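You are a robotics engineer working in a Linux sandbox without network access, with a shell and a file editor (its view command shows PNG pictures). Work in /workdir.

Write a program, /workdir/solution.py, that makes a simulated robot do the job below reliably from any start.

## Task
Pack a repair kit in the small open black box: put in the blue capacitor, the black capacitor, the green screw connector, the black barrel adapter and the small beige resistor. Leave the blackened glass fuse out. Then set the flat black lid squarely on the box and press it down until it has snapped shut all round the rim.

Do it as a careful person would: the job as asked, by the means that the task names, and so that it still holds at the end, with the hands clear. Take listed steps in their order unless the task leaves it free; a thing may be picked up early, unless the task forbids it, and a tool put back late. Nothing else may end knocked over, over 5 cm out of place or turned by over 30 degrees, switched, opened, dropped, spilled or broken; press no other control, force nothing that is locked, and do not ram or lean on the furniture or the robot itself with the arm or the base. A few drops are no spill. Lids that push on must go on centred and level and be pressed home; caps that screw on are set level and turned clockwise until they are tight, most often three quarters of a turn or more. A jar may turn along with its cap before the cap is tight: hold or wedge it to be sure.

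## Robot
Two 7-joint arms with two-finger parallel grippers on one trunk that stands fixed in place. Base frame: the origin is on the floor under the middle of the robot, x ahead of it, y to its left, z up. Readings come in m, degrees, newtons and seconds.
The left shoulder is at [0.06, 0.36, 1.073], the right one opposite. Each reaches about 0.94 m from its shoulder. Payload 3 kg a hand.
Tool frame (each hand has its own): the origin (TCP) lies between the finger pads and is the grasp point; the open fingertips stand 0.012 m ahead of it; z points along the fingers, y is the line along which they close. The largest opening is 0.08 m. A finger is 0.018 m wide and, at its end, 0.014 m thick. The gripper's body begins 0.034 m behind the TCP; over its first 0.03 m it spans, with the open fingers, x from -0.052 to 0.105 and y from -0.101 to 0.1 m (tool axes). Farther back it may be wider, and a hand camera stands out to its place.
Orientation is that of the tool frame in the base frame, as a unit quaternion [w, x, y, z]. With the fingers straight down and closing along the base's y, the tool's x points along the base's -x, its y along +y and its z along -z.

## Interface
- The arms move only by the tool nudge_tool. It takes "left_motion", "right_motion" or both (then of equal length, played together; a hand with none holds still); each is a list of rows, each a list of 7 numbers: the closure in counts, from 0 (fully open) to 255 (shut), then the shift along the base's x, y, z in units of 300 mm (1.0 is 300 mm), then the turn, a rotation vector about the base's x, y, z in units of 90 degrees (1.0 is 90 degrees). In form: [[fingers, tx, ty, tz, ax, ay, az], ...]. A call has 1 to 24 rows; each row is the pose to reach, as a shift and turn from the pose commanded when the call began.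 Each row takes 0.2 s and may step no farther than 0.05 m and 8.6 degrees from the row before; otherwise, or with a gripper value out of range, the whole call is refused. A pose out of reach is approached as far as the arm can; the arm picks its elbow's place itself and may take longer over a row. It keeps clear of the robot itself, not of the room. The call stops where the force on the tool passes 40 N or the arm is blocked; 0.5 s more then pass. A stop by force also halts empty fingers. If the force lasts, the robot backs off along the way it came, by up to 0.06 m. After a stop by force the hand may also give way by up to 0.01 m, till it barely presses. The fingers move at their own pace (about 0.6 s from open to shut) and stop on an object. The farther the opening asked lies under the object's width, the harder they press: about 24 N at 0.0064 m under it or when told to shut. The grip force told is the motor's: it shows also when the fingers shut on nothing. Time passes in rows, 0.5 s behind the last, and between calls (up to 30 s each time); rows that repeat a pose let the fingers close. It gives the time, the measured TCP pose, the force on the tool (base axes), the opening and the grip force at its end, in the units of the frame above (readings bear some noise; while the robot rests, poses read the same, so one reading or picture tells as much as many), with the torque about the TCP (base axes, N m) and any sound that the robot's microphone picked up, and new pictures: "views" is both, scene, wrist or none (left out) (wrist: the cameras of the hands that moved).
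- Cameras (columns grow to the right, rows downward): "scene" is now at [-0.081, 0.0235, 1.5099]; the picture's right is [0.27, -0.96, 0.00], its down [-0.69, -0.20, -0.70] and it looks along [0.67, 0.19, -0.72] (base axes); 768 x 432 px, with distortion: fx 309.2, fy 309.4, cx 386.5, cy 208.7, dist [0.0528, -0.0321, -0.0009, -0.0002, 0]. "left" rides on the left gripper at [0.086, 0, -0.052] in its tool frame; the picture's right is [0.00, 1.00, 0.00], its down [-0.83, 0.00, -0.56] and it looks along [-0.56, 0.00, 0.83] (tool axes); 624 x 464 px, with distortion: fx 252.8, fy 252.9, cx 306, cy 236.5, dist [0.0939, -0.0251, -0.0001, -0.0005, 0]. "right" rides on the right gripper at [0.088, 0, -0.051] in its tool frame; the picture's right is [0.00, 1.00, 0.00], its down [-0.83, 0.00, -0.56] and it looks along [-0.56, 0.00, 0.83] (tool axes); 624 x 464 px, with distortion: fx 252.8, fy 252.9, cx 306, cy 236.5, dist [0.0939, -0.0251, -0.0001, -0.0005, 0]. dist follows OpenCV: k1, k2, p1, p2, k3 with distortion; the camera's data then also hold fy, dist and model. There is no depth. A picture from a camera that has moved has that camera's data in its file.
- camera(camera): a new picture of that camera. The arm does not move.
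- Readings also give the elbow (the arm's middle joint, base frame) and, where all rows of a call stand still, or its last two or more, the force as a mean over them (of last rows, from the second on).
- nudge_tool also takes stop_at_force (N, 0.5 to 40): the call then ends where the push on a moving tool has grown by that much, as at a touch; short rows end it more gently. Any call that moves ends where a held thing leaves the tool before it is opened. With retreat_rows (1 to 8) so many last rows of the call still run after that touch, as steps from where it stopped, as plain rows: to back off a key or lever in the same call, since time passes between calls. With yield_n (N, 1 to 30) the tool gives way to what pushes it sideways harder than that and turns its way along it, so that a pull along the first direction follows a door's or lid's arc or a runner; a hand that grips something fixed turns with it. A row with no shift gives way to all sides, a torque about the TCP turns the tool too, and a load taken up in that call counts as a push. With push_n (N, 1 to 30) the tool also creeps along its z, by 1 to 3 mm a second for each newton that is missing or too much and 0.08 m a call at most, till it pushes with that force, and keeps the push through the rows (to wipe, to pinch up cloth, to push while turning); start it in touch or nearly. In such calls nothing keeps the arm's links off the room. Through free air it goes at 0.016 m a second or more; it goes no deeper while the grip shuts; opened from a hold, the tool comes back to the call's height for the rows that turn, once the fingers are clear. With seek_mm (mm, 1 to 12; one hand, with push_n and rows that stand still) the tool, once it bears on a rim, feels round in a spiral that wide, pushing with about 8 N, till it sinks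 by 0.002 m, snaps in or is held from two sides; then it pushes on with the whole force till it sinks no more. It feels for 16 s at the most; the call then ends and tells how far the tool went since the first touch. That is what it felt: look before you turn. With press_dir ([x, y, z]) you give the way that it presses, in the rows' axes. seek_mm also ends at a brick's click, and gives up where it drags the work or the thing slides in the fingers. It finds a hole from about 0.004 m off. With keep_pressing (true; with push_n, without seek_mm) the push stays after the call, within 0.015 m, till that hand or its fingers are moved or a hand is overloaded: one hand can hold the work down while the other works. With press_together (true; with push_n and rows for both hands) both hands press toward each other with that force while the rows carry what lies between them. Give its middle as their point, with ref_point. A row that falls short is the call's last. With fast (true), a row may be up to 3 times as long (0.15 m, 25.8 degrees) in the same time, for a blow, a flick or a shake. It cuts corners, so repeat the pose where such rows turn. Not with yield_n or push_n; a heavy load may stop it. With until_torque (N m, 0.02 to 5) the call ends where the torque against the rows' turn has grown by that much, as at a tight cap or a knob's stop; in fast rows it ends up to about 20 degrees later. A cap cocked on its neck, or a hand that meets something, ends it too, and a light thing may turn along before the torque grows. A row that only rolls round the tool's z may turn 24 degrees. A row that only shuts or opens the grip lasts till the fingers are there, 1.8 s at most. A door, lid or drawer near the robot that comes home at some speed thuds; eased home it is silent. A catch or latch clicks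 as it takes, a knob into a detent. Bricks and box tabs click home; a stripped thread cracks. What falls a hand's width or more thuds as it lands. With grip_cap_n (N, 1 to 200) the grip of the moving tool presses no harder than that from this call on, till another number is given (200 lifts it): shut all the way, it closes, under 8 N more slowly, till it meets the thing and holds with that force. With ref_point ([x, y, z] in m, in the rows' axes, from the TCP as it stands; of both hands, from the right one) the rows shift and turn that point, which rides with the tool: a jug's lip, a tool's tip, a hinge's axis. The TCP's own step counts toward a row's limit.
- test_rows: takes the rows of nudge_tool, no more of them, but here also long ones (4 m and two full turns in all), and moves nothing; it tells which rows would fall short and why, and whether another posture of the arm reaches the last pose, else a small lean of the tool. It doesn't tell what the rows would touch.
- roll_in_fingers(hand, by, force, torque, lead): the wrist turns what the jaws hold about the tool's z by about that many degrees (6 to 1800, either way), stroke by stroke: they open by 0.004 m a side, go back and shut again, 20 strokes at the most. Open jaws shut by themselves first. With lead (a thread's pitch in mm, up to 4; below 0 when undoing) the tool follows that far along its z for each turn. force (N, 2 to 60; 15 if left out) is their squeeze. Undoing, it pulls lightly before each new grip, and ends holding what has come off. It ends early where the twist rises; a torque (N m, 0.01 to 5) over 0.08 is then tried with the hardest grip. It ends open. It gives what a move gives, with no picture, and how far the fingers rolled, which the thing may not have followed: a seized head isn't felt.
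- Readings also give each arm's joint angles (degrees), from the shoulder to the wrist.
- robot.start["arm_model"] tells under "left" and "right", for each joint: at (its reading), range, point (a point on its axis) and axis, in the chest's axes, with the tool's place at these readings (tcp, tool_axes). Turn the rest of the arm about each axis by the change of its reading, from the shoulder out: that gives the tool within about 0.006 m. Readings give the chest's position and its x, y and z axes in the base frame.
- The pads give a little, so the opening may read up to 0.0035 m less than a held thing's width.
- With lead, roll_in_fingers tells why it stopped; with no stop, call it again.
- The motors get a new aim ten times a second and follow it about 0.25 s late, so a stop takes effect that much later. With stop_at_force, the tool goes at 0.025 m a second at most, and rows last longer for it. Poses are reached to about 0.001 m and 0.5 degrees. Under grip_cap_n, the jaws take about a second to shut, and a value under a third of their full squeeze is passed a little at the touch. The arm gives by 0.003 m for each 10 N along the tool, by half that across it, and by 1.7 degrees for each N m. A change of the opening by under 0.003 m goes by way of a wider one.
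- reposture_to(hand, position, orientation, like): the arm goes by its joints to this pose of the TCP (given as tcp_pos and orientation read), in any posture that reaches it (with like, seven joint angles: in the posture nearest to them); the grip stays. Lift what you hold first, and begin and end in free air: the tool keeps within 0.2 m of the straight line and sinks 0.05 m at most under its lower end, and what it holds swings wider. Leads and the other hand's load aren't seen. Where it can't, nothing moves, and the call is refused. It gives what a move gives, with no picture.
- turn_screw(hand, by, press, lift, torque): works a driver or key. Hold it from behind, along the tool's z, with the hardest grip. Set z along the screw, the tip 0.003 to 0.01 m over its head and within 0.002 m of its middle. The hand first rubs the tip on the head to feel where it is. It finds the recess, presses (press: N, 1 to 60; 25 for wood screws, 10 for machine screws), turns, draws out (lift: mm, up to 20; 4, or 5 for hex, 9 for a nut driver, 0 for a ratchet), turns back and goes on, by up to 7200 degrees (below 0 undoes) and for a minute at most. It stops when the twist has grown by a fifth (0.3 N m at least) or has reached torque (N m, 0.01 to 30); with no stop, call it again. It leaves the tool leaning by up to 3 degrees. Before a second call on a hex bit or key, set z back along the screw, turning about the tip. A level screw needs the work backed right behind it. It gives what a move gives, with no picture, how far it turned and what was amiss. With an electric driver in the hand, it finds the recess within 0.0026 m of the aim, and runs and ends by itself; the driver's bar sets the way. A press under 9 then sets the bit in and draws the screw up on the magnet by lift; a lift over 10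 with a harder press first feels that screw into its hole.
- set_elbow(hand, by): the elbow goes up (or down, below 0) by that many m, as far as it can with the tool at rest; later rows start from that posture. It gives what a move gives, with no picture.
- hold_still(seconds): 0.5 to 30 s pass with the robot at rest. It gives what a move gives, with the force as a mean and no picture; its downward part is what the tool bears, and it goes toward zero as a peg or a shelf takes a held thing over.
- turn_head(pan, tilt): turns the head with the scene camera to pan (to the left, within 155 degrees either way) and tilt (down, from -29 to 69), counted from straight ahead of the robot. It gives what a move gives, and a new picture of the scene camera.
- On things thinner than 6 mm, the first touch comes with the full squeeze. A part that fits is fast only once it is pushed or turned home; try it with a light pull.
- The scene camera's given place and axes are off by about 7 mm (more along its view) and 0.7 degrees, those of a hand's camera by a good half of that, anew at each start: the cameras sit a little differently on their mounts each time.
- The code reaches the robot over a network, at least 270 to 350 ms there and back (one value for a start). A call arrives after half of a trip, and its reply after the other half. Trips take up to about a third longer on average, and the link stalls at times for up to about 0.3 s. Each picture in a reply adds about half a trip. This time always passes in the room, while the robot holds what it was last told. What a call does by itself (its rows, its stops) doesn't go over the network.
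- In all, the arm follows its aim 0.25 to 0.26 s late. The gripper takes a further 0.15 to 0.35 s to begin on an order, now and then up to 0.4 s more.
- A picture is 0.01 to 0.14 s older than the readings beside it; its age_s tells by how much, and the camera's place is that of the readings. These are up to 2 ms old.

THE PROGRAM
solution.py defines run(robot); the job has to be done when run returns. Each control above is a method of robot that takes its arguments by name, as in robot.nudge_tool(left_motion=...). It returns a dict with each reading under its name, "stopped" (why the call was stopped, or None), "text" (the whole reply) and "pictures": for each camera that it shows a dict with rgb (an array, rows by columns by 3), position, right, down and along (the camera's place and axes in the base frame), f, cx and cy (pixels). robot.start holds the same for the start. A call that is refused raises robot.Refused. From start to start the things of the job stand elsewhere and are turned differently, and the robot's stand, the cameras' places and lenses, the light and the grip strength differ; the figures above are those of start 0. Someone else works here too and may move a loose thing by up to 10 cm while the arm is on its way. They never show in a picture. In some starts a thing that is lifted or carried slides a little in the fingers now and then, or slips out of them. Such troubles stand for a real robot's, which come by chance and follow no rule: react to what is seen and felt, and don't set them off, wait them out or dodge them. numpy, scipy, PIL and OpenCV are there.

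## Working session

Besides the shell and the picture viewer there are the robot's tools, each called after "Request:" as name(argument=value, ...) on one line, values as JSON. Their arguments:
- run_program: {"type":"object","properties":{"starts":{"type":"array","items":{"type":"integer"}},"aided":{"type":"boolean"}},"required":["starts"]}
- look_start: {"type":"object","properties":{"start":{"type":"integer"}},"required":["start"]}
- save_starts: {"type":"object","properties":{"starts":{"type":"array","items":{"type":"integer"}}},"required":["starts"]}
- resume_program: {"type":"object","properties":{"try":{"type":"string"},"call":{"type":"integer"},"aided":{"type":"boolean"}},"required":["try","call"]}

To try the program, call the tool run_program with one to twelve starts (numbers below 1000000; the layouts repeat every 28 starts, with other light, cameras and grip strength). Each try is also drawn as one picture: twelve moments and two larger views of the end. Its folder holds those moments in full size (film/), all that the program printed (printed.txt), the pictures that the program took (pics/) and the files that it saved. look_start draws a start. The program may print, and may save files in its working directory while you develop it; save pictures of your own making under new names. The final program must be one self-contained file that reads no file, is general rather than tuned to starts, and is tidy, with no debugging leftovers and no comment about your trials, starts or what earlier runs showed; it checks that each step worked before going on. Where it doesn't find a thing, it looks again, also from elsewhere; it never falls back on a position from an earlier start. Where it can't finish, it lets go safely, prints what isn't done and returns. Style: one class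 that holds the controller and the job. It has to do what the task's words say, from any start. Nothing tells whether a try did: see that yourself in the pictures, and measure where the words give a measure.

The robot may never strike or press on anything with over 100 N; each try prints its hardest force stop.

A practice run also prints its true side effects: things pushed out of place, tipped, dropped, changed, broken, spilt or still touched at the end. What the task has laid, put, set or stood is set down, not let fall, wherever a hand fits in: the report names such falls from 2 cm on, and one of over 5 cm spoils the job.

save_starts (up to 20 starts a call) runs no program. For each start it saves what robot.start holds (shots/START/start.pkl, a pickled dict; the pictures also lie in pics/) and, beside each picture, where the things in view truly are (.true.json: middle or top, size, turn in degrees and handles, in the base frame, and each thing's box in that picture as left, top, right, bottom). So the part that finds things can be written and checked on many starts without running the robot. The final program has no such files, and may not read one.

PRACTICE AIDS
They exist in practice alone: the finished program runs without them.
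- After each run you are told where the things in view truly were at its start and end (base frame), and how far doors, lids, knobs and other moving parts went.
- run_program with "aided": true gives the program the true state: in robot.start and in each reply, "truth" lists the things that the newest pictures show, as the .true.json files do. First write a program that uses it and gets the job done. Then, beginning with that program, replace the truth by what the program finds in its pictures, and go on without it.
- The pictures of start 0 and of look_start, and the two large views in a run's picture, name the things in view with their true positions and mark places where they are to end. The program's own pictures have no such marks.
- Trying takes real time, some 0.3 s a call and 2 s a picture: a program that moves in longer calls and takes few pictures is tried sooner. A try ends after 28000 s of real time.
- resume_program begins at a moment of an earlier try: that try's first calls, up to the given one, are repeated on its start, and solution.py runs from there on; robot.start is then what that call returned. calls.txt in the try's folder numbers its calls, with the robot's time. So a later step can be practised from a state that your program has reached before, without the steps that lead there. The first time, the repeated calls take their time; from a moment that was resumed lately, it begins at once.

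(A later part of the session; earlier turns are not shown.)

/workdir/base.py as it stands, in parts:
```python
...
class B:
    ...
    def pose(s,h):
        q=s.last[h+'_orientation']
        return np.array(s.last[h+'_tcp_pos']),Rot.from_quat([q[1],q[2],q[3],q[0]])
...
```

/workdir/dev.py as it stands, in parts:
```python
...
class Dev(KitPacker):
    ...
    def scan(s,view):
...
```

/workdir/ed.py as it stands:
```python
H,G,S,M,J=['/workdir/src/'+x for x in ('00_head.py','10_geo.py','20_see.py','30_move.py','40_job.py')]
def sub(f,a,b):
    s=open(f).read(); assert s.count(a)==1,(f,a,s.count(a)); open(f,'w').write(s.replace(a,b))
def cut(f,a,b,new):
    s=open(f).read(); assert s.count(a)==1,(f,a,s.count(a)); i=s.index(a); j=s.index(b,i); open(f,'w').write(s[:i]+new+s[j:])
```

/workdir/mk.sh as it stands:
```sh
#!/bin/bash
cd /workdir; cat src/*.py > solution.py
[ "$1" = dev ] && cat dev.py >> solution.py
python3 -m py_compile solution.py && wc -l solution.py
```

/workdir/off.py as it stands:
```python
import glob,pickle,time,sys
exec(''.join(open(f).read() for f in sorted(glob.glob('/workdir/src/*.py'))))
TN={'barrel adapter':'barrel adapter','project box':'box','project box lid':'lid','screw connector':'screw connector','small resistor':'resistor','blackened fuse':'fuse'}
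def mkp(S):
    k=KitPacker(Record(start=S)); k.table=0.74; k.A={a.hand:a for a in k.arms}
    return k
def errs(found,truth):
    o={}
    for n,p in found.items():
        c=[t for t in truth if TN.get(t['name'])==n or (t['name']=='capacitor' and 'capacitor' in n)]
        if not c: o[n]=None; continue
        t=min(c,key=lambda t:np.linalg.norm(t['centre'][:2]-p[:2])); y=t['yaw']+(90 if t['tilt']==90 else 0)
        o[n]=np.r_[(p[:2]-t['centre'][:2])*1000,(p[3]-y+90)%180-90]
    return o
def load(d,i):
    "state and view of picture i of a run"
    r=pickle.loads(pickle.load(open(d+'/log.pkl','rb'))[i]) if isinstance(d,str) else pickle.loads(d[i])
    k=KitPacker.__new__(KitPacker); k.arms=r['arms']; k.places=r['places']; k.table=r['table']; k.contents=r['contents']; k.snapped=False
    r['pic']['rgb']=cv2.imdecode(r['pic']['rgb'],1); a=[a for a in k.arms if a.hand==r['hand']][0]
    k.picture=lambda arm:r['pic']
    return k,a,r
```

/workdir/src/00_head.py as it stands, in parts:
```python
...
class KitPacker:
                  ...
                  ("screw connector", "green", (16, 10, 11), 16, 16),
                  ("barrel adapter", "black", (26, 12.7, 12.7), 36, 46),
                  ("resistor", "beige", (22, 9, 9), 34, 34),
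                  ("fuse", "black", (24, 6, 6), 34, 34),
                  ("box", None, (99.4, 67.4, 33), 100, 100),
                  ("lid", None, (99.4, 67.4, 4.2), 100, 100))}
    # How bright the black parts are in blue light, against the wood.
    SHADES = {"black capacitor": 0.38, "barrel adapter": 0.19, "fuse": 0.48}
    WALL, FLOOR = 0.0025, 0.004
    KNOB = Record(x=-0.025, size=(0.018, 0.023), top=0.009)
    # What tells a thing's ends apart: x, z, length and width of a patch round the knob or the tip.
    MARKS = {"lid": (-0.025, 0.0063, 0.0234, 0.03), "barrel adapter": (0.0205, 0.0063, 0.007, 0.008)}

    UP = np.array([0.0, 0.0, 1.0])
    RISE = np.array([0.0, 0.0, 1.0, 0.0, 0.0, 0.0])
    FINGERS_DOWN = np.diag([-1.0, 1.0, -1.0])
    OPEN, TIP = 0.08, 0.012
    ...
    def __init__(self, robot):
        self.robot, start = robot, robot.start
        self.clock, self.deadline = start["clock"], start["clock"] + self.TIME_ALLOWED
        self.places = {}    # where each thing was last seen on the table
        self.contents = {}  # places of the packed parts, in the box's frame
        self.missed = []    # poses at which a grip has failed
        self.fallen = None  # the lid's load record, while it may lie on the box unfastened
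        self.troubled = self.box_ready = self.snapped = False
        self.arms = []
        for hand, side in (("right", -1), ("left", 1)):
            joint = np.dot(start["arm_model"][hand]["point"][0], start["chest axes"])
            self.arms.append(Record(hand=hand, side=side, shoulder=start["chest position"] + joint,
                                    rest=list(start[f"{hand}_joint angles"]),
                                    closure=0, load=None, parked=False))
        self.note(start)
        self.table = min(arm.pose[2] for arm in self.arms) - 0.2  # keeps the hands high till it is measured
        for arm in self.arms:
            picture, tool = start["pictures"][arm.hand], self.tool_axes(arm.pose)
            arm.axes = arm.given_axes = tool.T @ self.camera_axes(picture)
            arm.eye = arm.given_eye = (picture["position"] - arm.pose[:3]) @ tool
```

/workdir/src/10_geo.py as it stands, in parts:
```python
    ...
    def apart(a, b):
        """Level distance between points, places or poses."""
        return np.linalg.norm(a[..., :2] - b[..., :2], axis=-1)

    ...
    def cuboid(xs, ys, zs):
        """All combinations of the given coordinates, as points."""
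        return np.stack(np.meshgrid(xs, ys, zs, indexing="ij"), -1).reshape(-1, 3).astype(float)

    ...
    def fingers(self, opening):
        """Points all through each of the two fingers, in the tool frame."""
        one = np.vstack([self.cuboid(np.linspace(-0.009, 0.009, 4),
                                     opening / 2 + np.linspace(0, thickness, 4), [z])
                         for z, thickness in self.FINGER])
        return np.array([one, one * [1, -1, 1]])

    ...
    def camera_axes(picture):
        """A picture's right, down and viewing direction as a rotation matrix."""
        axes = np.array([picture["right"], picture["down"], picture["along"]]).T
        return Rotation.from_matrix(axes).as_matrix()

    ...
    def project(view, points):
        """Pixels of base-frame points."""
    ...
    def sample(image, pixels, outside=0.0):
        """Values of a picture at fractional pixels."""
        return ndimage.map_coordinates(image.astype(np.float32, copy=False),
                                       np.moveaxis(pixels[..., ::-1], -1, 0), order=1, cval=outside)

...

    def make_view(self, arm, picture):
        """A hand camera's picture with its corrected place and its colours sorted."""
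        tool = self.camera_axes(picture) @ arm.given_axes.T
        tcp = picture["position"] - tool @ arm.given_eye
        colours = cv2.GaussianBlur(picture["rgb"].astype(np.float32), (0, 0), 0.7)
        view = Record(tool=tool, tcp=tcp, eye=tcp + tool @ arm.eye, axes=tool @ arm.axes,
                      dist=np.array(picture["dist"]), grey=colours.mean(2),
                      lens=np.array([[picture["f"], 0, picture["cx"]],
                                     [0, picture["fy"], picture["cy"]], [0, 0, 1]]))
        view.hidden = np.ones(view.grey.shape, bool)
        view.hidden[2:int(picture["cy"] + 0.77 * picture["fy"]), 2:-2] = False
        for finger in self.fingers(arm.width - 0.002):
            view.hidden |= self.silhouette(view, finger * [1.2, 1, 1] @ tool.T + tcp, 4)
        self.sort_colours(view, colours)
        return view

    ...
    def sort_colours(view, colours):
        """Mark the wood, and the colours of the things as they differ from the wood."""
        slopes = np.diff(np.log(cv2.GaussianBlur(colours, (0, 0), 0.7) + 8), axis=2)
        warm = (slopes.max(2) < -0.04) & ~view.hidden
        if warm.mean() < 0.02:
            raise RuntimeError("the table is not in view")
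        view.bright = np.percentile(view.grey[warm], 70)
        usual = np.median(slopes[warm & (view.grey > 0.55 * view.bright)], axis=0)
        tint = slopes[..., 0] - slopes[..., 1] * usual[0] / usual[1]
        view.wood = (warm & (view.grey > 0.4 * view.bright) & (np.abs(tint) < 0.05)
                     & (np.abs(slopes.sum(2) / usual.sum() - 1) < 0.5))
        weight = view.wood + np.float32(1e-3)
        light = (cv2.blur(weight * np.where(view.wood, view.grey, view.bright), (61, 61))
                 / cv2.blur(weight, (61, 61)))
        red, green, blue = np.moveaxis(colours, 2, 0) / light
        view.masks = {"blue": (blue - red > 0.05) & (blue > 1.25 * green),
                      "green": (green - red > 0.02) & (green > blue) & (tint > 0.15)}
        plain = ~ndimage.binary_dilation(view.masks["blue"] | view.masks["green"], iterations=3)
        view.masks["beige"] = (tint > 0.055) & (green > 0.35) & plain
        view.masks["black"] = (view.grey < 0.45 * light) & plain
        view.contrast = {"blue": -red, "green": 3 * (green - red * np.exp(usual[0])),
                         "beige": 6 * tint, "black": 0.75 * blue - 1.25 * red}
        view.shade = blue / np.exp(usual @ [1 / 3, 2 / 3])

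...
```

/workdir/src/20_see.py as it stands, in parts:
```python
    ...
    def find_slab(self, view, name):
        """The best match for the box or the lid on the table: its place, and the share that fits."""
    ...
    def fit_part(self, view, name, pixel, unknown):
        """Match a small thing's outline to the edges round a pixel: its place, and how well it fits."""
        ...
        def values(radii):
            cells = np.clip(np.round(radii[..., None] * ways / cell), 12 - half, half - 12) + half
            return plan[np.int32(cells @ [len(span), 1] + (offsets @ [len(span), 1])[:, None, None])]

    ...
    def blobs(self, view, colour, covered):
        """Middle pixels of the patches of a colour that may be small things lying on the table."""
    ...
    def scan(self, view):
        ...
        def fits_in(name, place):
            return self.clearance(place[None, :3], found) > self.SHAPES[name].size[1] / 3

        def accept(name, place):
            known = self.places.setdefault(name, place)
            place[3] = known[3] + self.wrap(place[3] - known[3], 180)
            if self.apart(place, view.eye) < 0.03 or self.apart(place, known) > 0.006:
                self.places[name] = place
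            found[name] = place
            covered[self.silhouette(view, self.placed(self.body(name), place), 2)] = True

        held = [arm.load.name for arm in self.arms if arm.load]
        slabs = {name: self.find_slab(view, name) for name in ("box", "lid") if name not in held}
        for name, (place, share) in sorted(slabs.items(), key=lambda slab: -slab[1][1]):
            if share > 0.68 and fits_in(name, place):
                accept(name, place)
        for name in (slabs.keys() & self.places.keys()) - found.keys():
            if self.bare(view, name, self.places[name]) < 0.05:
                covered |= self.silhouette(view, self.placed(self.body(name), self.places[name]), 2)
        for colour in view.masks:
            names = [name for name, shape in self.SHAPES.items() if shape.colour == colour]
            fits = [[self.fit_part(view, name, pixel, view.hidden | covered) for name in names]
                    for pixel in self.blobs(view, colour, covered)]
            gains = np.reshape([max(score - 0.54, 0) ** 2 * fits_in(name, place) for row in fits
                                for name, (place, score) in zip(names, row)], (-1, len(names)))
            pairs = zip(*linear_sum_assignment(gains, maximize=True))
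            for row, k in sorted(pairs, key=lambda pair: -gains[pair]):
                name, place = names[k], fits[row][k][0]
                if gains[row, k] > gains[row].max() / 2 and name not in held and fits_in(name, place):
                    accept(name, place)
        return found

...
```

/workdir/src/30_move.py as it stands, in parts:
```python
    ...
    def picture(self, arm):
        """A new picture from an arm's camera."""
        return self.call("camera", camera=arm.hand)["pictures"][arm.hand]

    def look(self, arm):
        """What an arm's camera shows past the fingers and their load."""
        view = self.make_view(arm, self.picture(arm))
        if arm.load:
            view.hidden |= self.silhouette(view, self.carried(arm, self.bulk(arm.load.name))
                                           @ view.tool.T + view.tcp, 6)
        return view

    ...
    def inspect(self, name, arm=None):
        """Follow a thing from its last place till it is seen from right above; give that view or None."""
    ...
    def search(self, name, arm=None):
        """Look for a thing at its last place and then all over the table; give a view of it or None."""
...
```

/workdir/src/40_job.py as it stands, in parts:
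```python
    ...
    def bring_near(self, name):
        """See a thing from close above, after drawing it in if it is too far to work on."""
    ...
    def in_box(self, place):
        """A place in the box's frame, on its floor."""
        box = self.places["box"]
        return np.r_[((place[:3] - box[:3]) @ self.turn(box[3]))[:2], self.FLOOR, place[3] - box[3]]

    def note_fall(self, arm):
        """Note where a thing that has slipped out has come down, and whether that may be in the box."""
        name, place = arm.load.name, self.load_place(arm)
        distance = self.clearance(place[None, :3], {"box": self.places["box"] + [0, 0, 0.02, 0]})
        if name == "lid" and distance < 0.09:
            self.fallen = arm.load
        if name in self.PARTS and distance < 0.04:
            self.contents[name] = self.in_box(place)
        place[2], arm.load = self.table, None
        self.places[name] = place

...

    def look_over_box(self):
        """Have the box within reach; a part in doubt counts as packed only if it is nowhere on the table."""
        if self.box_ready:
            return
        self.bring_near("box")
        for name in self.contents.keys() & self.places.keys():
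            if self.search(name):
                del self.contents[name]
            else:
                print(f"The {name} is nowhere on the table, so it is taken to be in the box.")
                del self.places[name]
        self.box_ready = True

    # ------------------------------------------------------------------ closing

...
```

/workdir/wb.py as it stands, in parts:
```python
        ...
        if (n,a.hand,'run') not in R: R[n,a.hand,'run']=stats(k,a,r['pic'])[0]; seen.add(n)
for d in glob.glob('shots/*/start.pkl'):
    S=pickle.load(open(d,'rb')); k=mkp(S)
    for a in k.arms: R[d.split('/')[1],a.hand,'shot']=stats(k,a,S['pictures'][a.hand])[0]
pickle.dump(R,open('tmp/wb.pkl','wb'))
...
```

View /workdir/tmp/a.png

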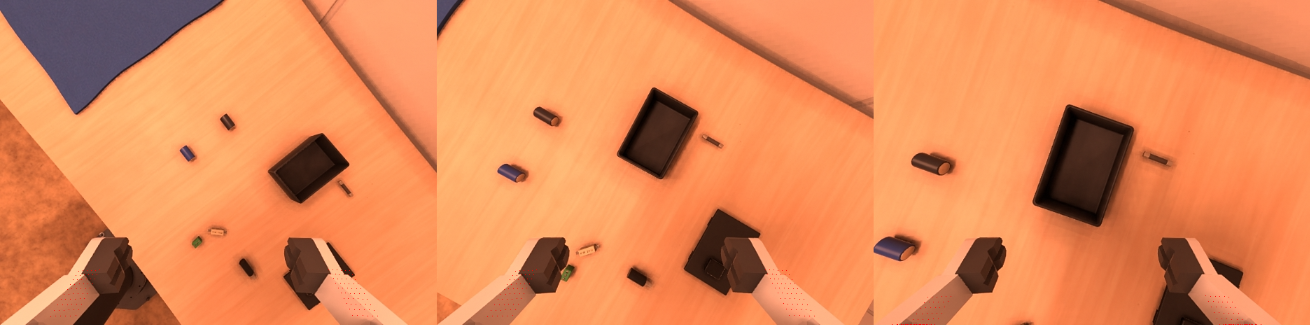

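```bash
cd /workdir && cp -r src src_051 && python3 - <<'E'
from ed import *
cut(G,"    def make_view","        view.hidden = np.ones",'''    def optics(self, arm, picture):
        """A hand camera's lens and its corrected place."""
        tool = self.camera_axes(picture) @ arm.given_axes.T
        tcp = picture["position"] - tool @ arm.given_eye
        lens = np.array([[picture["f"], 0, picture["cx"]], [0, picture["fy"], picture["cy"]], [0, 0, 1]])
        return Record(tool=tool, tcp=tcp, eye=tcp + tool @ arm.eye, axes=tool @ arm.axes,
                      lens=lens, dist=np.array(picture["dist"]))

    def white_balance(self, arm, picture):
        """The gains that take out a camera's colour cast, from how it shows the hand's pale fingers."""
        view, across = self.optics(arm, picture), arm.width / 2 + np.linspace(0.006, 0.014, 8)
        patch = self.cuboid([0.009], np.r_[across, -across], np.linspace(-0.028, -0.014, 14))
        pixels = self.project(view, patch @ view.tool.T + view.tcp)
        colours = np.transpose([self.sample(channel, pixels, 255) + 1 for channel in cv2.split(picture["rgb"])])
        unclipped = colours[colours.max(1) <= max(245, np.percentile(colours.max(1), 20))]
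        return np.float32(self.FINGER_COLOUR / np.median(unclipped / unclipped[:, 1:2], axis=0))

    def make_view(self, arm, picture):
        """A hand camera's picture with its colours balanced and sorted; glare is filled in as on wood."""
        view, raw = self.optics(arm, picture), cv2.GaussianBlur(picture["rgb"].astype(np.float32), (0, 0), 0.7)
        colours = raw * arm.gains
        as_wood = self.WOOD_COLOUR * np.median(np.where(raw > 248, 0, colours) / self.WOOD_COLOUR, 2, keepdims=True)
        colours = np.where(raw > 248, np.maximum(colours, as_wood), colours)
        view.grey = colours.mean(2)
''')
sub(G,'''        as_wood = self.WOOD_COLOUR * np.median(np.where(raw > 248, 0, colours) / self.WOOD_COLOUR, 2, keepdims=True)
        colours = np.where(raw > 248, np.maximum(colours, as_wood), colours)
''','''        colours = np.where(raw > 250, self.WOOD_COLOUR * (colours / self.WOOD_COLOUR).max(2, keepdims=True), colours)
''')
sub(H,'''    WALL, FLOOR =''','''    # Red, green and blue in a balanced picture.
    FINGER_COLOUR, WOOD_COLOUR = np.float32([[1.06, 1, 0.92], [1.22, 1, 0.78]])
    WALL, FLOOR =''')
sub(H,'''(picture["position"] - arm.pose[:3]) @ tool
''','''(picture["position"] - arm.pose[:3]) @ tool
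            arm.gains = self.white_balance(arm, picture)
''')
s=open('off.py').read().replace("    k.picture=lambda","""    if not hasattr(a,'gains') and hasattr(k,'white_balance'):
        key=(r['pic']['cx'],r['pic']['f'],a.hand,tuple(np.round(a.given_eye,5)))
        if key not in GA: GA[key]=k.white_balance(a,r['pic'])
        a.gains=GA[key]
    k.picture=lambda""").replace("def load(","GA={}\ndef load(").replace("glob.glob('/workdir/src/*.py')","glob.glob('/workdir/'+__import__('os').environ.get('SRC','src')+'/*.py')"); open('off.py','w').write(s)
E
./mk.sh dev; cat > d3.py <<'E'
from off import *
import collections
# detection counts on logged runs; optional synthetic cast
def truename(t,names):
    if t['name']!='capacitor': return TN.get(t['name'])
    return 'blue capacitor' if round(t['centre'][0]*100)%5==0 else 'black capacitor'
cast=np.array(eval(sys.argv[1])); tot=collections.Counter(); bad=collections.Counter()
for pat in sys.argv[2:]:
  for d in sorted(glob.glob('runs/'+pat)):
    L=pickle.load(open(d+'/log.pkl','rb')); k2,_,_=load(L,min(12,len(L)-1)); G={}; c=collections.Counter(); o=collections.Counter()
    for i in range(min(len(L),34)):
        k,a,r=load(L,i); r['pic']['rgb']=np.uint8(np.clip(r['pic']['rgb']*cast,0,255))
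        if hasattr(k,'white_balance'):
            if a.hand not in G: G[a.hand]=k.white_balance(a,r['pic'])
            a.gains=G[a.hand]
        for x,y in zip(k.arms,k2.arms): x.eye,x.axes=y.eye,y.axes
        k.table=0.74
        try: f=k.scan(k.look(a))
        except RuntimeError: o['err']+=1; continue
        for n,p in f.items():
            t=min(r['truth'],key=lambda t:np.linalg.norm(t['centre'][:2]-p[:2])+(0.02 if truename(t,0)!=n else 0)); e=np.linalg.norm(t['centre'][:2]-p[:2])
            if truename(t,0)==n and e<0.02: c[n[:3]]+=1
            else: o[n[:3]+'@'+(str(truename(t,0))[:3] if e<0.04 else '-')]+=1
    tot+=c; bad+=o
    if '*' not in pat: print(d[5:],sorted(c.items()),dict(o))
print(sys.argv[1],sum(tot.values()),sorted(tot.items()),dict(bad))
E
(SRC=src_051 python3 d3.py 1 043_start613452 051_start880260 051_start479434 043_start142 > tmp/o1 2>&1 &); python3 d3.py 1 043_start613452 051_start880260 051_start479434 043_start142; sleep 3; cat tmp/o1
```

```text
1255 solution.pyTraceback (most recent call last):
  File "/workdir/d3.py", line 18, in <module>
    try: f=k.scan(k.look(a))
                  ~~~~~~^^^
  File "<string>", line 677, in look
  File "<string>", line 257, in make_view
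NameError: name 'tool' is not defined. Did you mean: 'bool'?
```

```bash
cd /workdir && python3 - <<'E'
from ed import *
sub(G,"finger * [1.2, 1, 1] @ tool.T + tcp, 4)","finger * [1.2, 1, 1] @ view.tool.T + view.tcp, 4)")
E
python3 d3.py 1 043_start613452 051_start880260 051_start479434 043_start142; cat tmp/o1
```

```text
043_start613452 [('bar', 9), ('bla', 9), ('blu', 6), ('box', 27), ('fus', 12), ('lid', 13), ('res', 16), ('scr', 14)] {'bla@bar': 3, 'res@bla': 2}
051_start880260 [('bar', 12), ('bla', 22), ('blu', 5), ('box', 11), ('fus', 14), ('lid', 18), ('res', 15), ('scr', 9)] {'bla@bar': 1}
051_start479434 [('bar', 8), ('bla', 12), ('blu', 9), ('box', 24), ('fus', 13), ('lid', 14), ('res', 9), ('scr', 13)] {'fus@res': 1}
043_start142 [('bar', 9), ('bla', 8), ('blu', 5), ('box', 24), ('fus', 9), ('lid', 15), ('res', 11), ('scr', 8)] {'bla@bar': 1}
1 403 [('bar', 38), ('bla', 51), ('blu', 25), ('box', 86), ('fus', 48), ('lid', 60), ('res', 51), ('scr', 44)] {'bla@bar': 5, 'res@bla': 2, 'fus@res': 1}
043_start613452 [('bar', 8), ('bla', 6), ('blu', 2), ('box', 27), ('fus', 9), ('lid', 13), ('res', 12), ('scr', 6)] {'bla@bar': 3}
051_start880260 [('bar', 12), ('bla', 7), ('blu', 3), ('box', 11), ('fus', 14), ('lid', 19), ('res', 3), ('scr', 8)] {'bla@bar': 1, 'res@bla': 15}
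051_start479434 [('bar', 8), ('bla', 12), ('blu', 9), ('box', 24), ('fus', 13), ('lid', 14), ('res', 9), ('scr', 13)] {'fus@res': 1}
043_start142 [('bar', 9), ('bla', 7), ('blu', 5), ('box', 24), ('fus', 9), ('lid', 15), ('res', 12), ('scr', 8)] {'bla@bar': 1, 'res@bla': 1}
1 351 [('bar', 37), ('bla', 32), ('blu', 19), ('box', 86), ('fus', 45), ('lid', 61), ('res', 36), ('scr', 35)] {'bla@bar': 5, 'res@bla': 16, 'fus@res': 1}
```

```bash
cd /workdir && python3 - <<'E'
from ed import *
sub(G,'(tint > 0.055) & (green > 0.35) & plain','(tint > 0.055) & (green > 0.35) & (blue < 0.88 * green) & plain')
sub(H,'''        self.missed = []''','''        self.dropped = []   # parts that have slipped out over the box or near it
        self.missed = []''')
sub(J,'''            self.contents[name] = self.in_box(place)
''','''            self.contents[name] = self.in_box(place)
            self.dropped.append(name)
''')
cut(J,"    def look_over_box","        self.box_ready = True",'''    def look_over_box(self):
        """Have the box within reach, and check on packed parts that may lie on the table after all."""
        if self.box_ready:
            return
        self.bring_near("box")
        for name in self.contents.keys() & self.places.keys():
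            if self.search(name) if name in self.dropped else self.inspect(name):
                del self.contents[name]
                continue
            del self.places[name]
            if name in self.dropped:
                print(f"The {name} is nowhere on the table, so it is taken to have fallen into the box.")
        self.dropped.clear()
''')
E
python3 - <<'E'
from off import *
R=[]
for d in glob.glob('shots/*/start.pkl'):
    S=pickle.load(open(d,'rb')); k=mkp(S)
    import json
    for a in k.arms:
        p=S['pictures'][a.hand]; v=k.make_view(a,p); c=cv2.GaussianBlur(p['rgb'].astype(np.float32),(0,0),0.7)*a.gains
        for t in json.load(open(d.replace('start.pkl',f'pics/000_{a.hand}.true.json')))['things']:
            if 'resis' in t['name']:
                l,u,r,b=t['box']; sl=np.s_[max(u-6,0):b+6,max(l-6,0):r+6]; m=(v.contrast['beige'][sl]>0.33)&~v.hidden[sl]
                if m.sum()>40: x=c[sl][m]; R.append(np.percentile(x[:,2]/x[:,1],[50,90]))
print(len(R),np.percentile(R,[0,50,95,100],axis=0))
E
D="043_start613452 051_start880260 051_start479434 043_start142"
(for c in "[0.75,1,1.3]" "[1.1,0.85,1.1]" "0.55"; do python3 d3.py $c "043_start142*" "051_start8[18]*" "051_start5*"; done > tmp/o1 2>&1 &); for c in 1 "[0.85,1.1,0.9]" 1.3 "[1.35,1,0.8]"; do python3 d3.py $c "043_start142*" "051_start8[18]*" "051_start5*"; done; cat tmp/o1;  python3 d3.py 1 043_start613452 | head -1
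```

```text
1 428 [('bar', 56), ('bla', 56), ('blu', 27), ('box', 72), ('fus', 49), ('lid', 76), ('res', 44), ('scr', 48)] {'bla@bar': 3}
[0.85,1.1,0.9] 429 [('bar', 57), ('bla', 56), ('blu', 27), ('box', 72), ('fus', 49), ('lid', 76), ('res', 44), ('scr', 48)] {'bla@bar': 2, 'res@-': 2}
1.3 419 [('bar', 57), ('bla', 56), ('blu', 27), ('box', 71), ('fus', 49), ('lid', 77), ('res', 35), ('scr', 47)] {'bla@bar': 1, 'scr@-': 1}
[1.35,1,0.8] 422 [('bar', 57), ('bla', 56), ('blu', 24), ('box', 71), ('fus', 49), ('lid', 77), ('res', 40), ('scr', 48)] {'bla@bar': 1}
[0.75,1,1.3] 430 [('bar', 57), ('bla', 56), ('blu', 27), ('box', 72), ('fus', 49), ('lid', 76), ('res', 45), ('scr', 48)] {'bla@bar': 2}
[1.1,0.85,1.1] 423 [('bar', 56), ('bla', 56), ('blu', 27), ('box', 71), ('fus', 49), ('lid', 75), ('res', 41), ('scr', 48)] {'bla@bar': 2}
0.55 431 [('bar', 59), ('bla', 56), ('blu', 27), ('box', 72), ('fus', 49), ('lid', 75), ('res', 45), ('scr', 48)] {'bla@bar': 2}
043_start613452 [('bar', 9), ('bla', 9), ('blu', 6), ('box', 27), ('fus', 12), ('lid', 13), ('res', 16), ('scr', 14)] {'bla@bar': 3, 'res@bla': 2}Traceback (most recent call last):
  File "<stdin>", line 10, in <module>
KeyError: 'box'
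```

```bash
cd /workdir && python3 - <<'E'
from off import *
import json,collections
R=[];C=collections.Counter()
for d in glob.glob('shots/*/start.pkl'):
    S=pickle.load(open(d,'rb')); k=mkp(S)
    for a in k.arms:
        p=S['pictures'][a.hand]; v=k.make_view(a,p); c=cv2.GaussianBlur(p['rgb'].astype(np.float32),(0,0),0.7)*a.gains
        for t in json.load(open(d.replace('start.pkl',f'pics/000_{a.hand}.true.json')))['things']:
            if 'resis' in t['name'] and 'box' in t:
                l,u,r,b=t['box']; sl=np.s_[max(u-6,0):b+6,max(l-6,0):r+6]; m=(v.contrast['beige'][sl]>0.33)&~v.hidden[sl]
                if m.sum()>40: x=c[sl][m]; R.append(np.percentile(x[:,2]/x[:,1],[50,90]))
print(len(R),np.percentile(R,[0,50,95,100],axis=0).round(2).tolist())
L=pickle.load(open('runs/043_start613452/log.pkl','rb')); ims=[]
for i in range(34):
    k,a,r=load(L,i)
    if i<7: continue
    v=k.look(a); f=k.scan(v); e=errs(f,r['truth'])
    for n in f:
        if e[n] is None or np.hypot(*e[n][:2])>20:
            px=k.project(v,f[n][:3]+[0,0,.005]); print(i,n,f[n].round(3),[(m[:5],round(float(k.fit_part(v,m,px,v.hidden)[1]),2)) for m in [n,*k.SHADES]])
            x,y=np.int32(px); ims.append(cv2.resize(cv2.getRectSubPix(r['pic']['rgb'],(70,70),(float(x),float(y))),(210,210)))
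cv2.imwrite('tmp/a.png',np.hstack(ims)[...,::-1])
E
```

```text
137 [[0.68, 0.75], [0.75, 0.77], [0.77, 0.79], [0.78, 0.8]]
7 resistor [  0.789   0.18    0.74  114.   ] [('resis', 0.59), ('black', 0.48), ('barre', 0.24), ('fuse', 0.38)]
29 black capacitor [ 6.62e-01 -3.60e-02  7.40e-01  9.00e+01] [('black', 0.64), ('black', 0.64), ('barre', 0.59), ('fuse', 0.28)]
```

View /workdir/tmp/a.png

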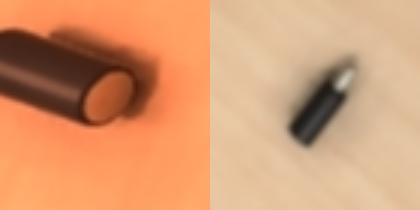

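```bash
cd /workdir && cat > d4.py <<'E'
from off import *
import collections
R=collections.defaultdict(list); seen=set()
for d in sorted(glob.glob('runs/0[2-5]*'))[::-1][int(sys.argv[1])::2]:
    if not glob.glob(d+'/log.pkl') or d[5:8] in '044 045 046 047 048 049 050 024': continue
    L=pickle.load(open(d+'/log.pkl','rb')); done=set()
    for i in range(min(len(L),45)):
        k,a,r=load(L,i)
        if not r['truth']: break
        if a.load or i<6: continue
        eye=np.array(r['pic']['position'])
        for t in r['truth']:
            n=TN.get(t['name']) or (t['name']=='capacitor' and ('blue capacitor' if round(t['centre'][0]*100)%5==0 else 'black capacitor'))
            if not n or n in done or n=='fuse' or k.apart(eye,np.array(t['centre']))>0.025 or eye[2]>0.96 or (n in k.PARTS and t['centre'][2]>0.7485): continue
            done.add(n); v=k.look(a)
            if n in ('box','lid'): R[n].append((round(k.find_slab(v,n)[1],2),0,d[5:],i)); continue
            px=k.project(v,np.array(t['centre'])); b=[b for b in k.blobs(v,k.SHAPES[n].colour,np.zeros_like(v.hidden)) if np.linalg.norm(b-px)<25]
            ok=n in k.scan(v); b=b[0] if b else px
            s=k.fit_part(v,n,b,v.hidden)[1]; o=max([k.fit_part(v,m,b,v.hidden)[1] for m in k.SHADES if m!=n]) if n in k.SHADES else 0
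            R[n].append((round(float(s),2)*(1 if ok else -1),round(float(s-o),2),d[5:],i))
pickle.dump(dict(R),open('tmp/d4_%s.pkl'%sys.argv[1],'wb'))
E
(python3 d4.py 0 &); python3 d4.py 1; sleep 12; python3 - <<'E'
import pickle,numpy as np
A,B=[pickle.load(open(f'tmp/d4_{i}.pkl','rb')) for i in (0,1)]
for n in A:
    r=A[n]+B[n]; print(n,len(r),np.median([x[0] for x in r]),sorted(r)[:3],sorted(r,key=lambda x:x[1])[:2] if n[0]=='b' and n!='box' and 'blue' not in n else '')
E
```

```text
box 72 0.95 [(np.float64(0.66), 0, '026_start12', 6), (np.float64(0.77), 0, '051_start566892', 10), (np.float64(0.8), 0, '043_start123456', 10)] 
blue capacitor 70 0.77 [(0.72, 0.72, '026_start21', 8), (0.74, 0.74, '025_start8', 6), (0.74, 0.74, '030_start8', 6)] 
black capacitor 70 -0.64 [(-0.82, 0.3, '028_start52', 7), (-0.8, 0.23, '051_start846009', 9), (-0.8, 0.32, '026_start6', 7)] [(-0.53, -0.03, '023_start19', 7), (-0.53, 0.03, '051_start880260', 12)]
screw connector 69 0.94 [(-0.87, 0.87, '023_start13', 12), (0.92, 0.92, '023_start19', 12), (0.93, 0.93, '023_start16', 15)] 
barrel adapter 68 0.75 [(0.69, 0.08, '026_start21', 17), (0.7, 0.08, '028_start27', 18), (0.7, 0.08, '028_start40', 17)] [(0.75, 0.07, '043_start142', 20), (0.75, 0.07, '042_start142', 27)]
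resistor 67 0.85 [(-0.93, 0.93, '034_start117', 12), (-0.69, 0.69, '026_start15', 16), (0.79, 0.79, '025_start8', 18)] 
lid 63 0.95 [(np.float64(0.9), 0, '025_start10', 24), (np.float64(0.9), 0, '028_start29', 24), (np.float64(0.91), 0, '026_start20', 26)] 
```

```bash
cd /workdir && python3 - <<'E'
from ed import *
sub(S,'''            gains = np.reshape([max(score - 0.54, 0) ** 2 * fits_in(name, place) for row in fits
                                for name, (place, score) in zip(names, row)], (-1, len(names)))
''','''            gains = np.reshape([max(score - (0.64 if name in packed else 0.54), 0) ** 2 * fits_in(name, place)
                                for row in fits for name, (place, score) in zip(names, row)], (-1, len(names)))
''')
sub(S,'''        held = [arm.load.name for arm in self.arms if arm.load]
''','''        held, packed = [arm.load.name for arm in self.arms if arm.load], self.contents.keys() - self.dropped
''')
s=open('off.py').read().replace("k.snapped=False","k.snapped=False; k.dropped=[]"); open('off.py','w').write(s)
E
sed -i 's/or eye\[2\]>0.96/or not 0.89<eye[2]<0.96/' d4.py; (python3 d4.py 0 &); python3 d4.py 1; sleep 15; cat > d5.py <<'E'
import pickle,numpy as np
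A,B=[pickle.load(open(f'tmp/d4_{i}.pkl','rb')) for i in (0,1)]
for n in A:
    r=[(float(x[0]),*x[1:]) for x in A[n]+B[n]]; print(n,len(r),np.median([x[:2] for x in r],0),sorted(r)[:2],sorted(r,key=lambda x:x[1])[:2] if n[:3] in('bla','bar') else '')
E
python3 d5.py
```

```text
box 72 [0.95 0.  ] [(0.77, 0, '051_start566892', 10), (0.8, 0, '043_start123456', 10)] 
blue capacitor 70 [0.77 0.77] [(0.72, 0.72, '026_start21', 8), (0.74, 0.74, '025_start8', 6)] 
black capacitor 69 [0.76 0.27] [(0.69, 0.22, '043_start613452', 19), (0.71, 0.27, '034_start104', 9)] [(0.75, 0.22, '034_start113', 14), (0.69, 0.22, '043_start613452', 19)]
screw connector 69 [0.94 0.94] [(0.92, 0.92, '023_start19', 12), (0.93, 0.93, '023_start16', 15)] 
barrel adapter 68 [0.75 0.18] [(0.69, 0.08, '026_start21', 17), (0.7, 0.08, '028_start27', 18)] [(0.75, 0.07, '043_start142', 20), (0.75, 0.07, '042_start142', 27)]
resistor 67 [0.85 0.85] [(0.79, 0.79, '025_start8', 18), (0.79, 0.79, '051_start566892', 26)] 
lid 63 [0.95 0.  ] [(0.9, 0, '025_start10', 24), (0.9, 0, '028_start29', 24)] 
```

```bash
cd /workdir && ./mk.sh && awk 'length>120{print FILENAME": "FNR}' solution.py; ./mk.sh dev
```

```text
1201 solution.py
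1259 solution.py
```

Request:
run_program(starts=[880260,613452,1014,1024,1038,208271,379346,333623,481641,63516,323330,733580], aided=true)

```text
start 880260: the program ran to its end; ended at 355 s after 168 calls; force stops 0; side effects: none; picture: runs/055_start880260/film.png
truly, at the start (base frame, m): capacitor middle [0.75, 0.187, 0.748], turned 0.0 degrees; project box middle [0.615, -0.053, 0.756], turned -145.0 degrees; capacitor middle [0.84, 0.188, 0.748], turned 0.0 degrees; screw connector middle [0.594, 0.267, 0.745], turned -63.0 degrees; barrel adapter middle [0.71, -0.038, 0.746], turned 0.0 degrees; small resistor middle [0.95, 0.249, 0.744], turned 130.0 degrees; project box lid middle [0.8, -0.12, 0.744], turned 0.0 degrees; microfibre cloth middle [0.811, 0.521, 0.743]
truly, at the end (base frame, m): capacitor middle [0.603, -0.035, 0.752], turned 123.0 degrees; project box middle [0.619, -0.052, 0.756], turned -146.0 degrees; capacitor middle [0.607, -0.074, 0.752], turned -30.0 degrees; screw connector middle [0.586, -0.073, 0.749], turned 37.0 degrees; barrel adapter middle [0.628, -0.037, 0.751], turned -63.0 degrees; small resistor middle [0.6, -0.057, 0.752], turned 48.0 degrees; project box lid middle [0.619, -0.052, 0.778], turned 35.0 degrees; microfibre cloth middle [0.811, 0.521, 0.743]
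The kit is packed and the lid is shut.
clock 355 cpu 12 pics 38

start 613452: the program ran to its end; ended at 289 s after 137 calls; force stops 0; side effects: none; picture: runs/055_start613452/film.png
truly, at the start (base frame, m): capacitor middle [0.7, 0.187, 0.748], turned 0.0 degrees; project box middle [0.844, 0.043, 0.756], turned -178.0 degrees; capacitor middle [0.79, 0.188, 0.748], turned 0.0 degrees; screw connector middle [0.618, 0.054, 0.745], turned 4.0 degrees; barrel adapter middle [0.66, -0.038, 0.746], turned 0.0 degrees; small resistor middle [0.657, 0.046, 0.744], turned -44.0 degrees; project box lid middle [0.75, -0.12, 0.744], turned 0.0 degrees; blackened fuse middle [0.88, -0.03, 0.743], turned 0.0 degrees
truly, at the end (base frame, m): capacitor middle [0.603, 0.169, 0.752], turned 90.0 degrees; project box middle [0.605, 0.149, 0.756], turned -178.0 degrees; capacitor middle [0.604, 0.128, 0.752], turned 92.0 degrees; screw connector middle [0.605, 0.148, 0.749], turned 91.0 degrees; barrel adapter middle [0.634, 0.148, 0.751], turned -89.0 degrees; small resistor middle [0.577, 0.148, 0.748], turned 2.0 degrees; project box lid middle [0.605, 0.149, 0.778], turned 1.0 degrees; microfibre cloth middle [0.761, 0.521, 0.743]
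The kit is packed and the lid is shut.
clock 288 cpu 10 pics 30

start 1014: the program ran to its end; ended at 297 s after 133 calls; force stops 0; side effects: none; picture: runs/055_start1014/film.png
truly, at the start (base frame, m): capacitor middle [0.75, 0.137, 0.748], turned 0.0 degrees; project box middle [0.614, -0.092, 0.756], turned -41.0 degrees; capacitor middle [0.84, 0.138, 0.748], turned 0.0 degrees; screw connector middle [0.823, -0.041, 0.745], turned 2.0 degrees; barrel adapter middle [0.71, -0.088, 0.746], turned 0.0 degrees; small resistor middle [0.583, 0.295, 0.744], turned -39.0 degrees; project box lid middle [0.8, -0.17, 0.744], turned 0.0 degrees
truly, at the end (base frame, m): capacitor middle [0.601, -0.108, 0.752], turned 49.0 degrees; project box middle [0.612, -0.092, 0.756], turned -41.0 degrees; capacitor middle [0.622, -0.084, 0.752], turned 51.0 degrees; screw connector middle [0.639, -0.116, 0.749], turned 140.0 degrees; barrel adapter middle [0.593, -0.074, 0.751], turned 49.0 degrees; small resistor middle [0.623, -0.103, 0.752], turned -40.0 degrees; project box lid middle [0.612, -0.092, 0.778], turned -40.0 degrees; microfibre cloth middle [0.811, 0.471, 0.743]
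The kit is packed and the lid is shut.
clock 297 cpu 10 pics 30

start 1024: the program ran to its end; ended at 290 s after 136 calls; force stops 0; side effects: none; picture: runs/055_start1024/film.png
truly, at the start (base frame, m): capacitor middle [0.7, 0.137, 0.748], turned 0.0 degrees; project box middle [0.745, -0.064, 0.756], turned -130.0 degrees; capacitor middle [0.79, 0.138, 0.748], turned 0.0 degrees; screw connector middle [0.593, 0.242, 0.745], turned -117.0 degrees; barrel adapter middle [0.66, -0.088, 0.746], turned 0.0 degrees; small resistor middle [0.716, 0.248, 0.744], turned 135.0 degrees; project box lid middle [0.75, -0.17, 0.744], turned 0.0 degrees
truly, at the end (base frame, m): capacitor middle [0.693, 0.033, 0.752], turned -43.0 degrees; project box middle [0.706, 0.022, 0.756], turned -132.0 degrees; capacitor middle [0.721, 0.008, 0.752], turned -42.0 degrees; screw connector middle [0.708, 0.022, 0.749], turned -43.0 degrees; barrel adapter middle [0.726, 0.041, 0.751], turned -43.0 degrees; small resistor middle [0.688, 0.001, 0.748], turned 48.0 degrees; microfibre cloth middle [0.761, 0.471, 0.743]
The kit is packed and the lid is shut.
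clock 290 cpu 11 pics 31

start 1038: the program ran to its end; ended at 308 s after 149 calls; force stops 0; side effects: none; picture: runs/055_start1038/film.png
truly, at the start (base frame, m): capacitor middle [0.7, 0.137, 0.748], turned 0.0 degrees; project box middle [0.756, -0.032, 0.756], turned 172.0 degrees; capacitor middle [0.79, 0.138, 0.748], turned 0.0 degrees; screw connector middle [0.72, 0.195, 0.745], turned 133.0 degrees; barrel adapter middle [0.66, -0.088, 0.746], turned 0.0 degrees; small resistor middle [0.628, 0.082, 0.744], turned 98.0 degrees; project box lid middle [0.75, -0.17, 0.744], turned 0.0 degrees; microfibre cloth middle [0.761, 0.471, 0.743]
truly, at the end (base frame, m): capacitor middle [0.719, -0.017, 0.752], turned 84.0 degrees; project box middle [0.719, 0.002, 0.756], turned 174.0 degrees; capacitor middle [0.723, 0.022, 0.752], turned 82.0 degrees; screw connector middle [0.714, 0.001, 0.749], turned 79.0 degrees; barrel adapter middle [0.697, 0.004, 0.755], turned 78.0 degrees; small resistor middle [0.736, -0.003, 0.748], turned 167.0 degrees; microfibre cloth middle [0.761, 0.471, 0.743]
The kit is packed and the lid is shut.
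clock 307 cpu 10 pics 31

start 208271: the program ran to its end; ended at 330 s after 149 calls; force stops 0; side effects: none; picture: runs/055_start208271/film.png
truly, at the start (base frame, m): capacitor middle [0.7, 0.187, 0.748], turned 0.0 degrees; project box middle [0.804, 0.011, 0.756], turned -115.0 degrees; capacitor middle [0.79, 0.188, 0.748], turned 0.0 degrees; screw connector middle [0.706, -0.03, 0.745], turned -178.0 degrees; barrel adapter middle [0.66, -0.038, 0.746], turned 0.0 degrees; small resistor middle [0.921, 0.259, 0.744], turned 166.0 degrees; project box lid middle [0.75, -0.12, 0.744], turned 0.0 degrees; blackened fuse middle [0.88, -0.03, 0.743], turned 0.0 degrees
truly, at the end (base frame, m): capacitor middle [0.649, 0.094, 0.752], turned 155.0 degrees; project box middle [0.668, 0.089, 0.756], turned -115.0 degrees; capacitor middle [0.685, 0.076, 0.752], turned 155.0 degrees; screw connector middle [0.665, 0.088, 0.749], turned 155.0 degrees; barrel adapter middle [0.678, 0.113, 0.751], turned -25.0 degrees; small resistor middle [0.656, 0.066, 0.748], turned 65.0 degrees; microfibre cloth middle [0.761, 0.521, 0.743]; project box lid middle [0.668, 0.089, 0.778], turned 64.0 degrees
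Setback: the lid has slipped out.
The kit is packed and the lid is shut.
clock 330 cpu 10 pics 33

start 379346: the program ran to its end; ended at 308 s after 149 calls; force stops 0; side effects: none; picture: runs/055_start379346/film.png
truly, at the start (base frame, m): capacitor middle [0.7, 0.137, 0.748], turned 0.0 degrees; project box middle [0.756, -0.032, 0.756], turned 172.0 degrees; capacitor middle [0.79, 0.138, 0.748], turned 0.0 degrees; screw connector middle [0.72, 0.195, 0.745], turned 133.0 degrees; barrel adapter middle [0.66, -0.088, 0.746], turned 0.0 degrees; small resistor middle [0.628, 0.082, 0.744], turned 98.0 degrees; project box lid middle [0.75, -0.17, 0.744], turned 0.0 degrees; blackened fuse middle [0.88, -0.08, 0.743], turned 0.0 degrees
truly, at the end (base frame, m): capacitor middle [0.723, -0.009, 0.752], turned 86.0 degrees; project box middle [0.72, 0.009, 0.756], turned 175.0 degrees; capacitor middle [0.727, 0.028, 0.752], turned 85.0 degrees; screw connector middle [0.72, 0.009, 0.749], turned 85.0 degrees; barrel adapter middle [0.696, 0.012, 0.751], turned 87.0 degrees; small resistor middle [0.743, 0.006, 0.748], turned 175.0 degrees; microfibre cloth middle [0.761, 0.471, 0.743]
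Setback: the box is no longer where it was.
The kit is packed and the lid is shut.
clock 308 cpu 11 pics 33

start 333623: the program ran to its end; ended at 270 s after 127 calls; force stops 0; side effects: none; picture: runs/055_start333623/film.png
truly, at the start (base frame, m): capacitor middle [0.7, 0.087, 0.748], turned 0.0 degrees; project box middle [0.617, 0.059, 0.756], turned -21.0 degrees; capacitor middle [0.79, 0.088, 0.748], turned 0.0 degrees; screw connector middle [0.689, 0.213, 0.745], turned 52.0 degrees; barrel adapter middle [0.66, -0.138, 0.746], turned 0.0 degrees; small resistor middle [0.815, 0.169, 0.744], turned -100.0 degrees; project box lid middle [0.75, -0.22, 0.744], turned 0.0 degrees; microfibre cloth middle [0.761, 0.421, 0.743]; blackened fuse middle [0.88, -0.13, 0.743], turned 0.0 degrees
truly, at the end (base frame, m): capacitor middle [0.614, 0.04, 0.752], turned 68.0 degrees; project box middle [0.618, 0.061, 0.756], turned -22.0 degrees; capacitor middle [0.629, 0.079, 0.752], turned 68.0 degrees; screw connector middle [0.621, 0.059, 0.749], turned 68.0 degrees; barrel adapter middle [0.595, 0.071, 0.751], turned 68.0 degrees; small resistor middle [0.645, 0.05, 0.748], turned -21.0 degrees; microfibre cloth middle [0.761, 0.421, 0.743]; project box lid middle [0.618, 0.061, 0.778], turned -22.0 degrees
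The kit is packed and the lid is shut.
clock 270 cpu 9 pics 28

start 481641: the program ran to its end; ended at 305 s after 138 calls; force stops 0; side effects: none; picture: runs/055_start481641/film.png
truly, at the start (base frame, m): capacitor middle [0.7, 0.087, 0.748], turned 0.0 degrees; project box middle [0.749, 0.005, 0.756], turned -157.0 degrees; capacitor middle [0.79, 0.088, 0.748], turned 0.0 degrees; screw connector middle [0.872, 0.109, 0.745], turned 36.0 degrees; barrel adapter middle [0.66, -0.138, 0.746], turned 0.0 degrees; small resistor middle [0.594, 0.217, 0.744], turned 57.0 degrees; project box lid middle [0.75, -0.22, 0.744], turned 0.0 degrees; microfibre cloth middle [0.761, 0.421, 0.743]
truly, at the end (base frame, m): capacitor middle [0.705, 0.006, 0.752], turned 113.0 degrees; project box middle [0.717, -0.011, 0.756], turned -157.0 degrees; capacitor middle [0.718, -0.025, 0.752], turned 112.0 degrees; screw connector middle [0.715, -0.01, 0.749], turned 112.0 degrees; barrel adapter middle [0.74, -0.001, 0.751], turned -67.0 degrees; small resistor middle [0.693, -0.021, 0.748], turned 23.0 degrees; microfibre cloth middle [0.761, 0.421, 0.743]
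The kit is packed and the lid is shut.
clock 305 cpu 10 pics 30

start 63516: the program ran to its end; ended at 323 s after 145 calls; force stops 0; side effects: none; picture: runs/055_start63516/film.png
truly, at the start (base frame, m): capacitor middle [0.7, 0.087, 0.748], turned 0.0 degrees; project box middle [0.812, -0.025, 0.756], turned -172.0 degrees; capacitor middle [0.79, 0.088, 0.748], turned 0.0 degrees; screw connector middle [0.609, 0.222, 0.745], turned -39.0 degrees; barrel adapter middle [0.66, -0.138, 0.746], turned 0.0 degrees; small resistor middle [0.778, 0.202, 0.744], turned -71.0 degrees; project box lid middle [0.75, -0.22, 0.744], turned 0.0 degrees; microfibre cloth middle [0.761, 0.421, 0.743]
truly, at the end (base frame, m): capacitor middle [0.718, 0.018, 0.752], turned -81.0 degrees; project box middle [0.723, -0.003, 0.756], turned -172.0 degrees; capacitor middle [0.721, -0.021, 0.752], turned 98.0 degrees; screw connector middle [0.722, -0.001, 0.749], turned -82.0 degrees; barrel adapter middle [0.747, 0.001, 0.751], turned -83.0 degrees; small resistor middle [0.7, -0.005, 0.748], turned 8.0 degrees; microfibre cloth middle [0.761, 0.421, 0.743]
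The kit is packed and the lid is shut.
clock 323 cpu 10 pics 31

start 323330: the program ran to its end; ended at 273 s after 130 calls; force stops 0; side effects: none; picture: runs/055_start323330/film.png
truly, at the start (base frame, m): capacitor middle [0.7, 0.137, 0.748], turned 0.0 degrees; project box middle [0.578, 0.028, 0.756], turned 108.0 degrees; capacitor middle [0.79, 0.138, 0.748], turned 0.0 degrees; screw connector middle [0.777, 0.025, 0.745], turned 0.0 degrees; barrel adapter middle [0.66, -0.088, 0.746], turned 0.0 degrees; small resistor middle [0.537, 0.201, 0.744], turned 0.0 degrees; project box lid middle [0.75, -0.17, 0.744], turned 0.0 degrees; microfibre cloth middle [0.761, 0.471, 0.743]; blackened fuse middle [0.88, -0.08, 0.743], turned 0.0 degrees
truly, at the end (base frame, m): capacitor middle [0.566, 0.021, 0.752], turned 17.0 degrees; project box middle [0.582, 0.029, 0.756], turned 108.0 degrees; capacitor middle [0.602, 0.033, 0.752], turned -163.0 degrees; screw connector middle [0.583, 0.03, 0.749], turned 18.0 degrees; barrel adapter middle [0.575, 0.052, 0.751], turned 18.0 degrees; small resistor middle [0.591, 0.003, 0.748], turned 108.0 degrees; microfibre cloth middle [0.761, 0.471, 0.743]; project box lid middle [0.582, 0.029, 0.778], turned 108.0 degrees
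Setback: the resistor has been moved.
The kit is packed and the lid is shut.
clock 273 cpu 10 pics 31

start 733580: the program ran to its end; ended at 274 s after 128 calls; force stops 0; side effects: none; picture: runs/055_start733580/film.png
truly, at the start (base frame, m): capacitor middle [0.7, 0.137, 0.748], turned 0.0 degrees; project box middle [0.583, -0.014, 0.756], turned 111.0 degrees; capacitor middle [0.79, 0.138, 0.748], turned 0.0 degrees; screw connector middle [0.631, 0.119, 0.745], turned 49.0 degrees; barrel adapter middle [0.66, -0.088, 0.746], turned 0.0 degrees; small resistor middle [0.741, 0.286, 0.744], turned 13.0 degrees; project box lid middle [0.75, -0.17, 0.744], turned 0.0 degrees; microfibre cloth middle [0.761, 0.471, 0.743]
truly, at the end (base frame, m): capacitor middle [0.568, -0.025, 0.752], turned 20.0 degrees; project box middle [0.584, -0.014, 0.756], turned 111.0 degrees; capacitor middle [0.603, -0.011, 0.752], turned 21.0 degrees; screw connector middle [0.585, -0.015, 0.749], turned 23.0 degrees; barrel adapter middle [0.573, 0.01, 0.751], turned 21.0 degrees; small resistor middle [0.593, -0.037, 0.748], turned 111.0 degrees; microfibre cloth middle [0.761, 0.471, 0.743]; project box lid middle [0.584, -0.014, 0.778], turned 111.0 degrees
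The kit is packed and the lid is shut.
clock 274 cpu 10 pics 31
```

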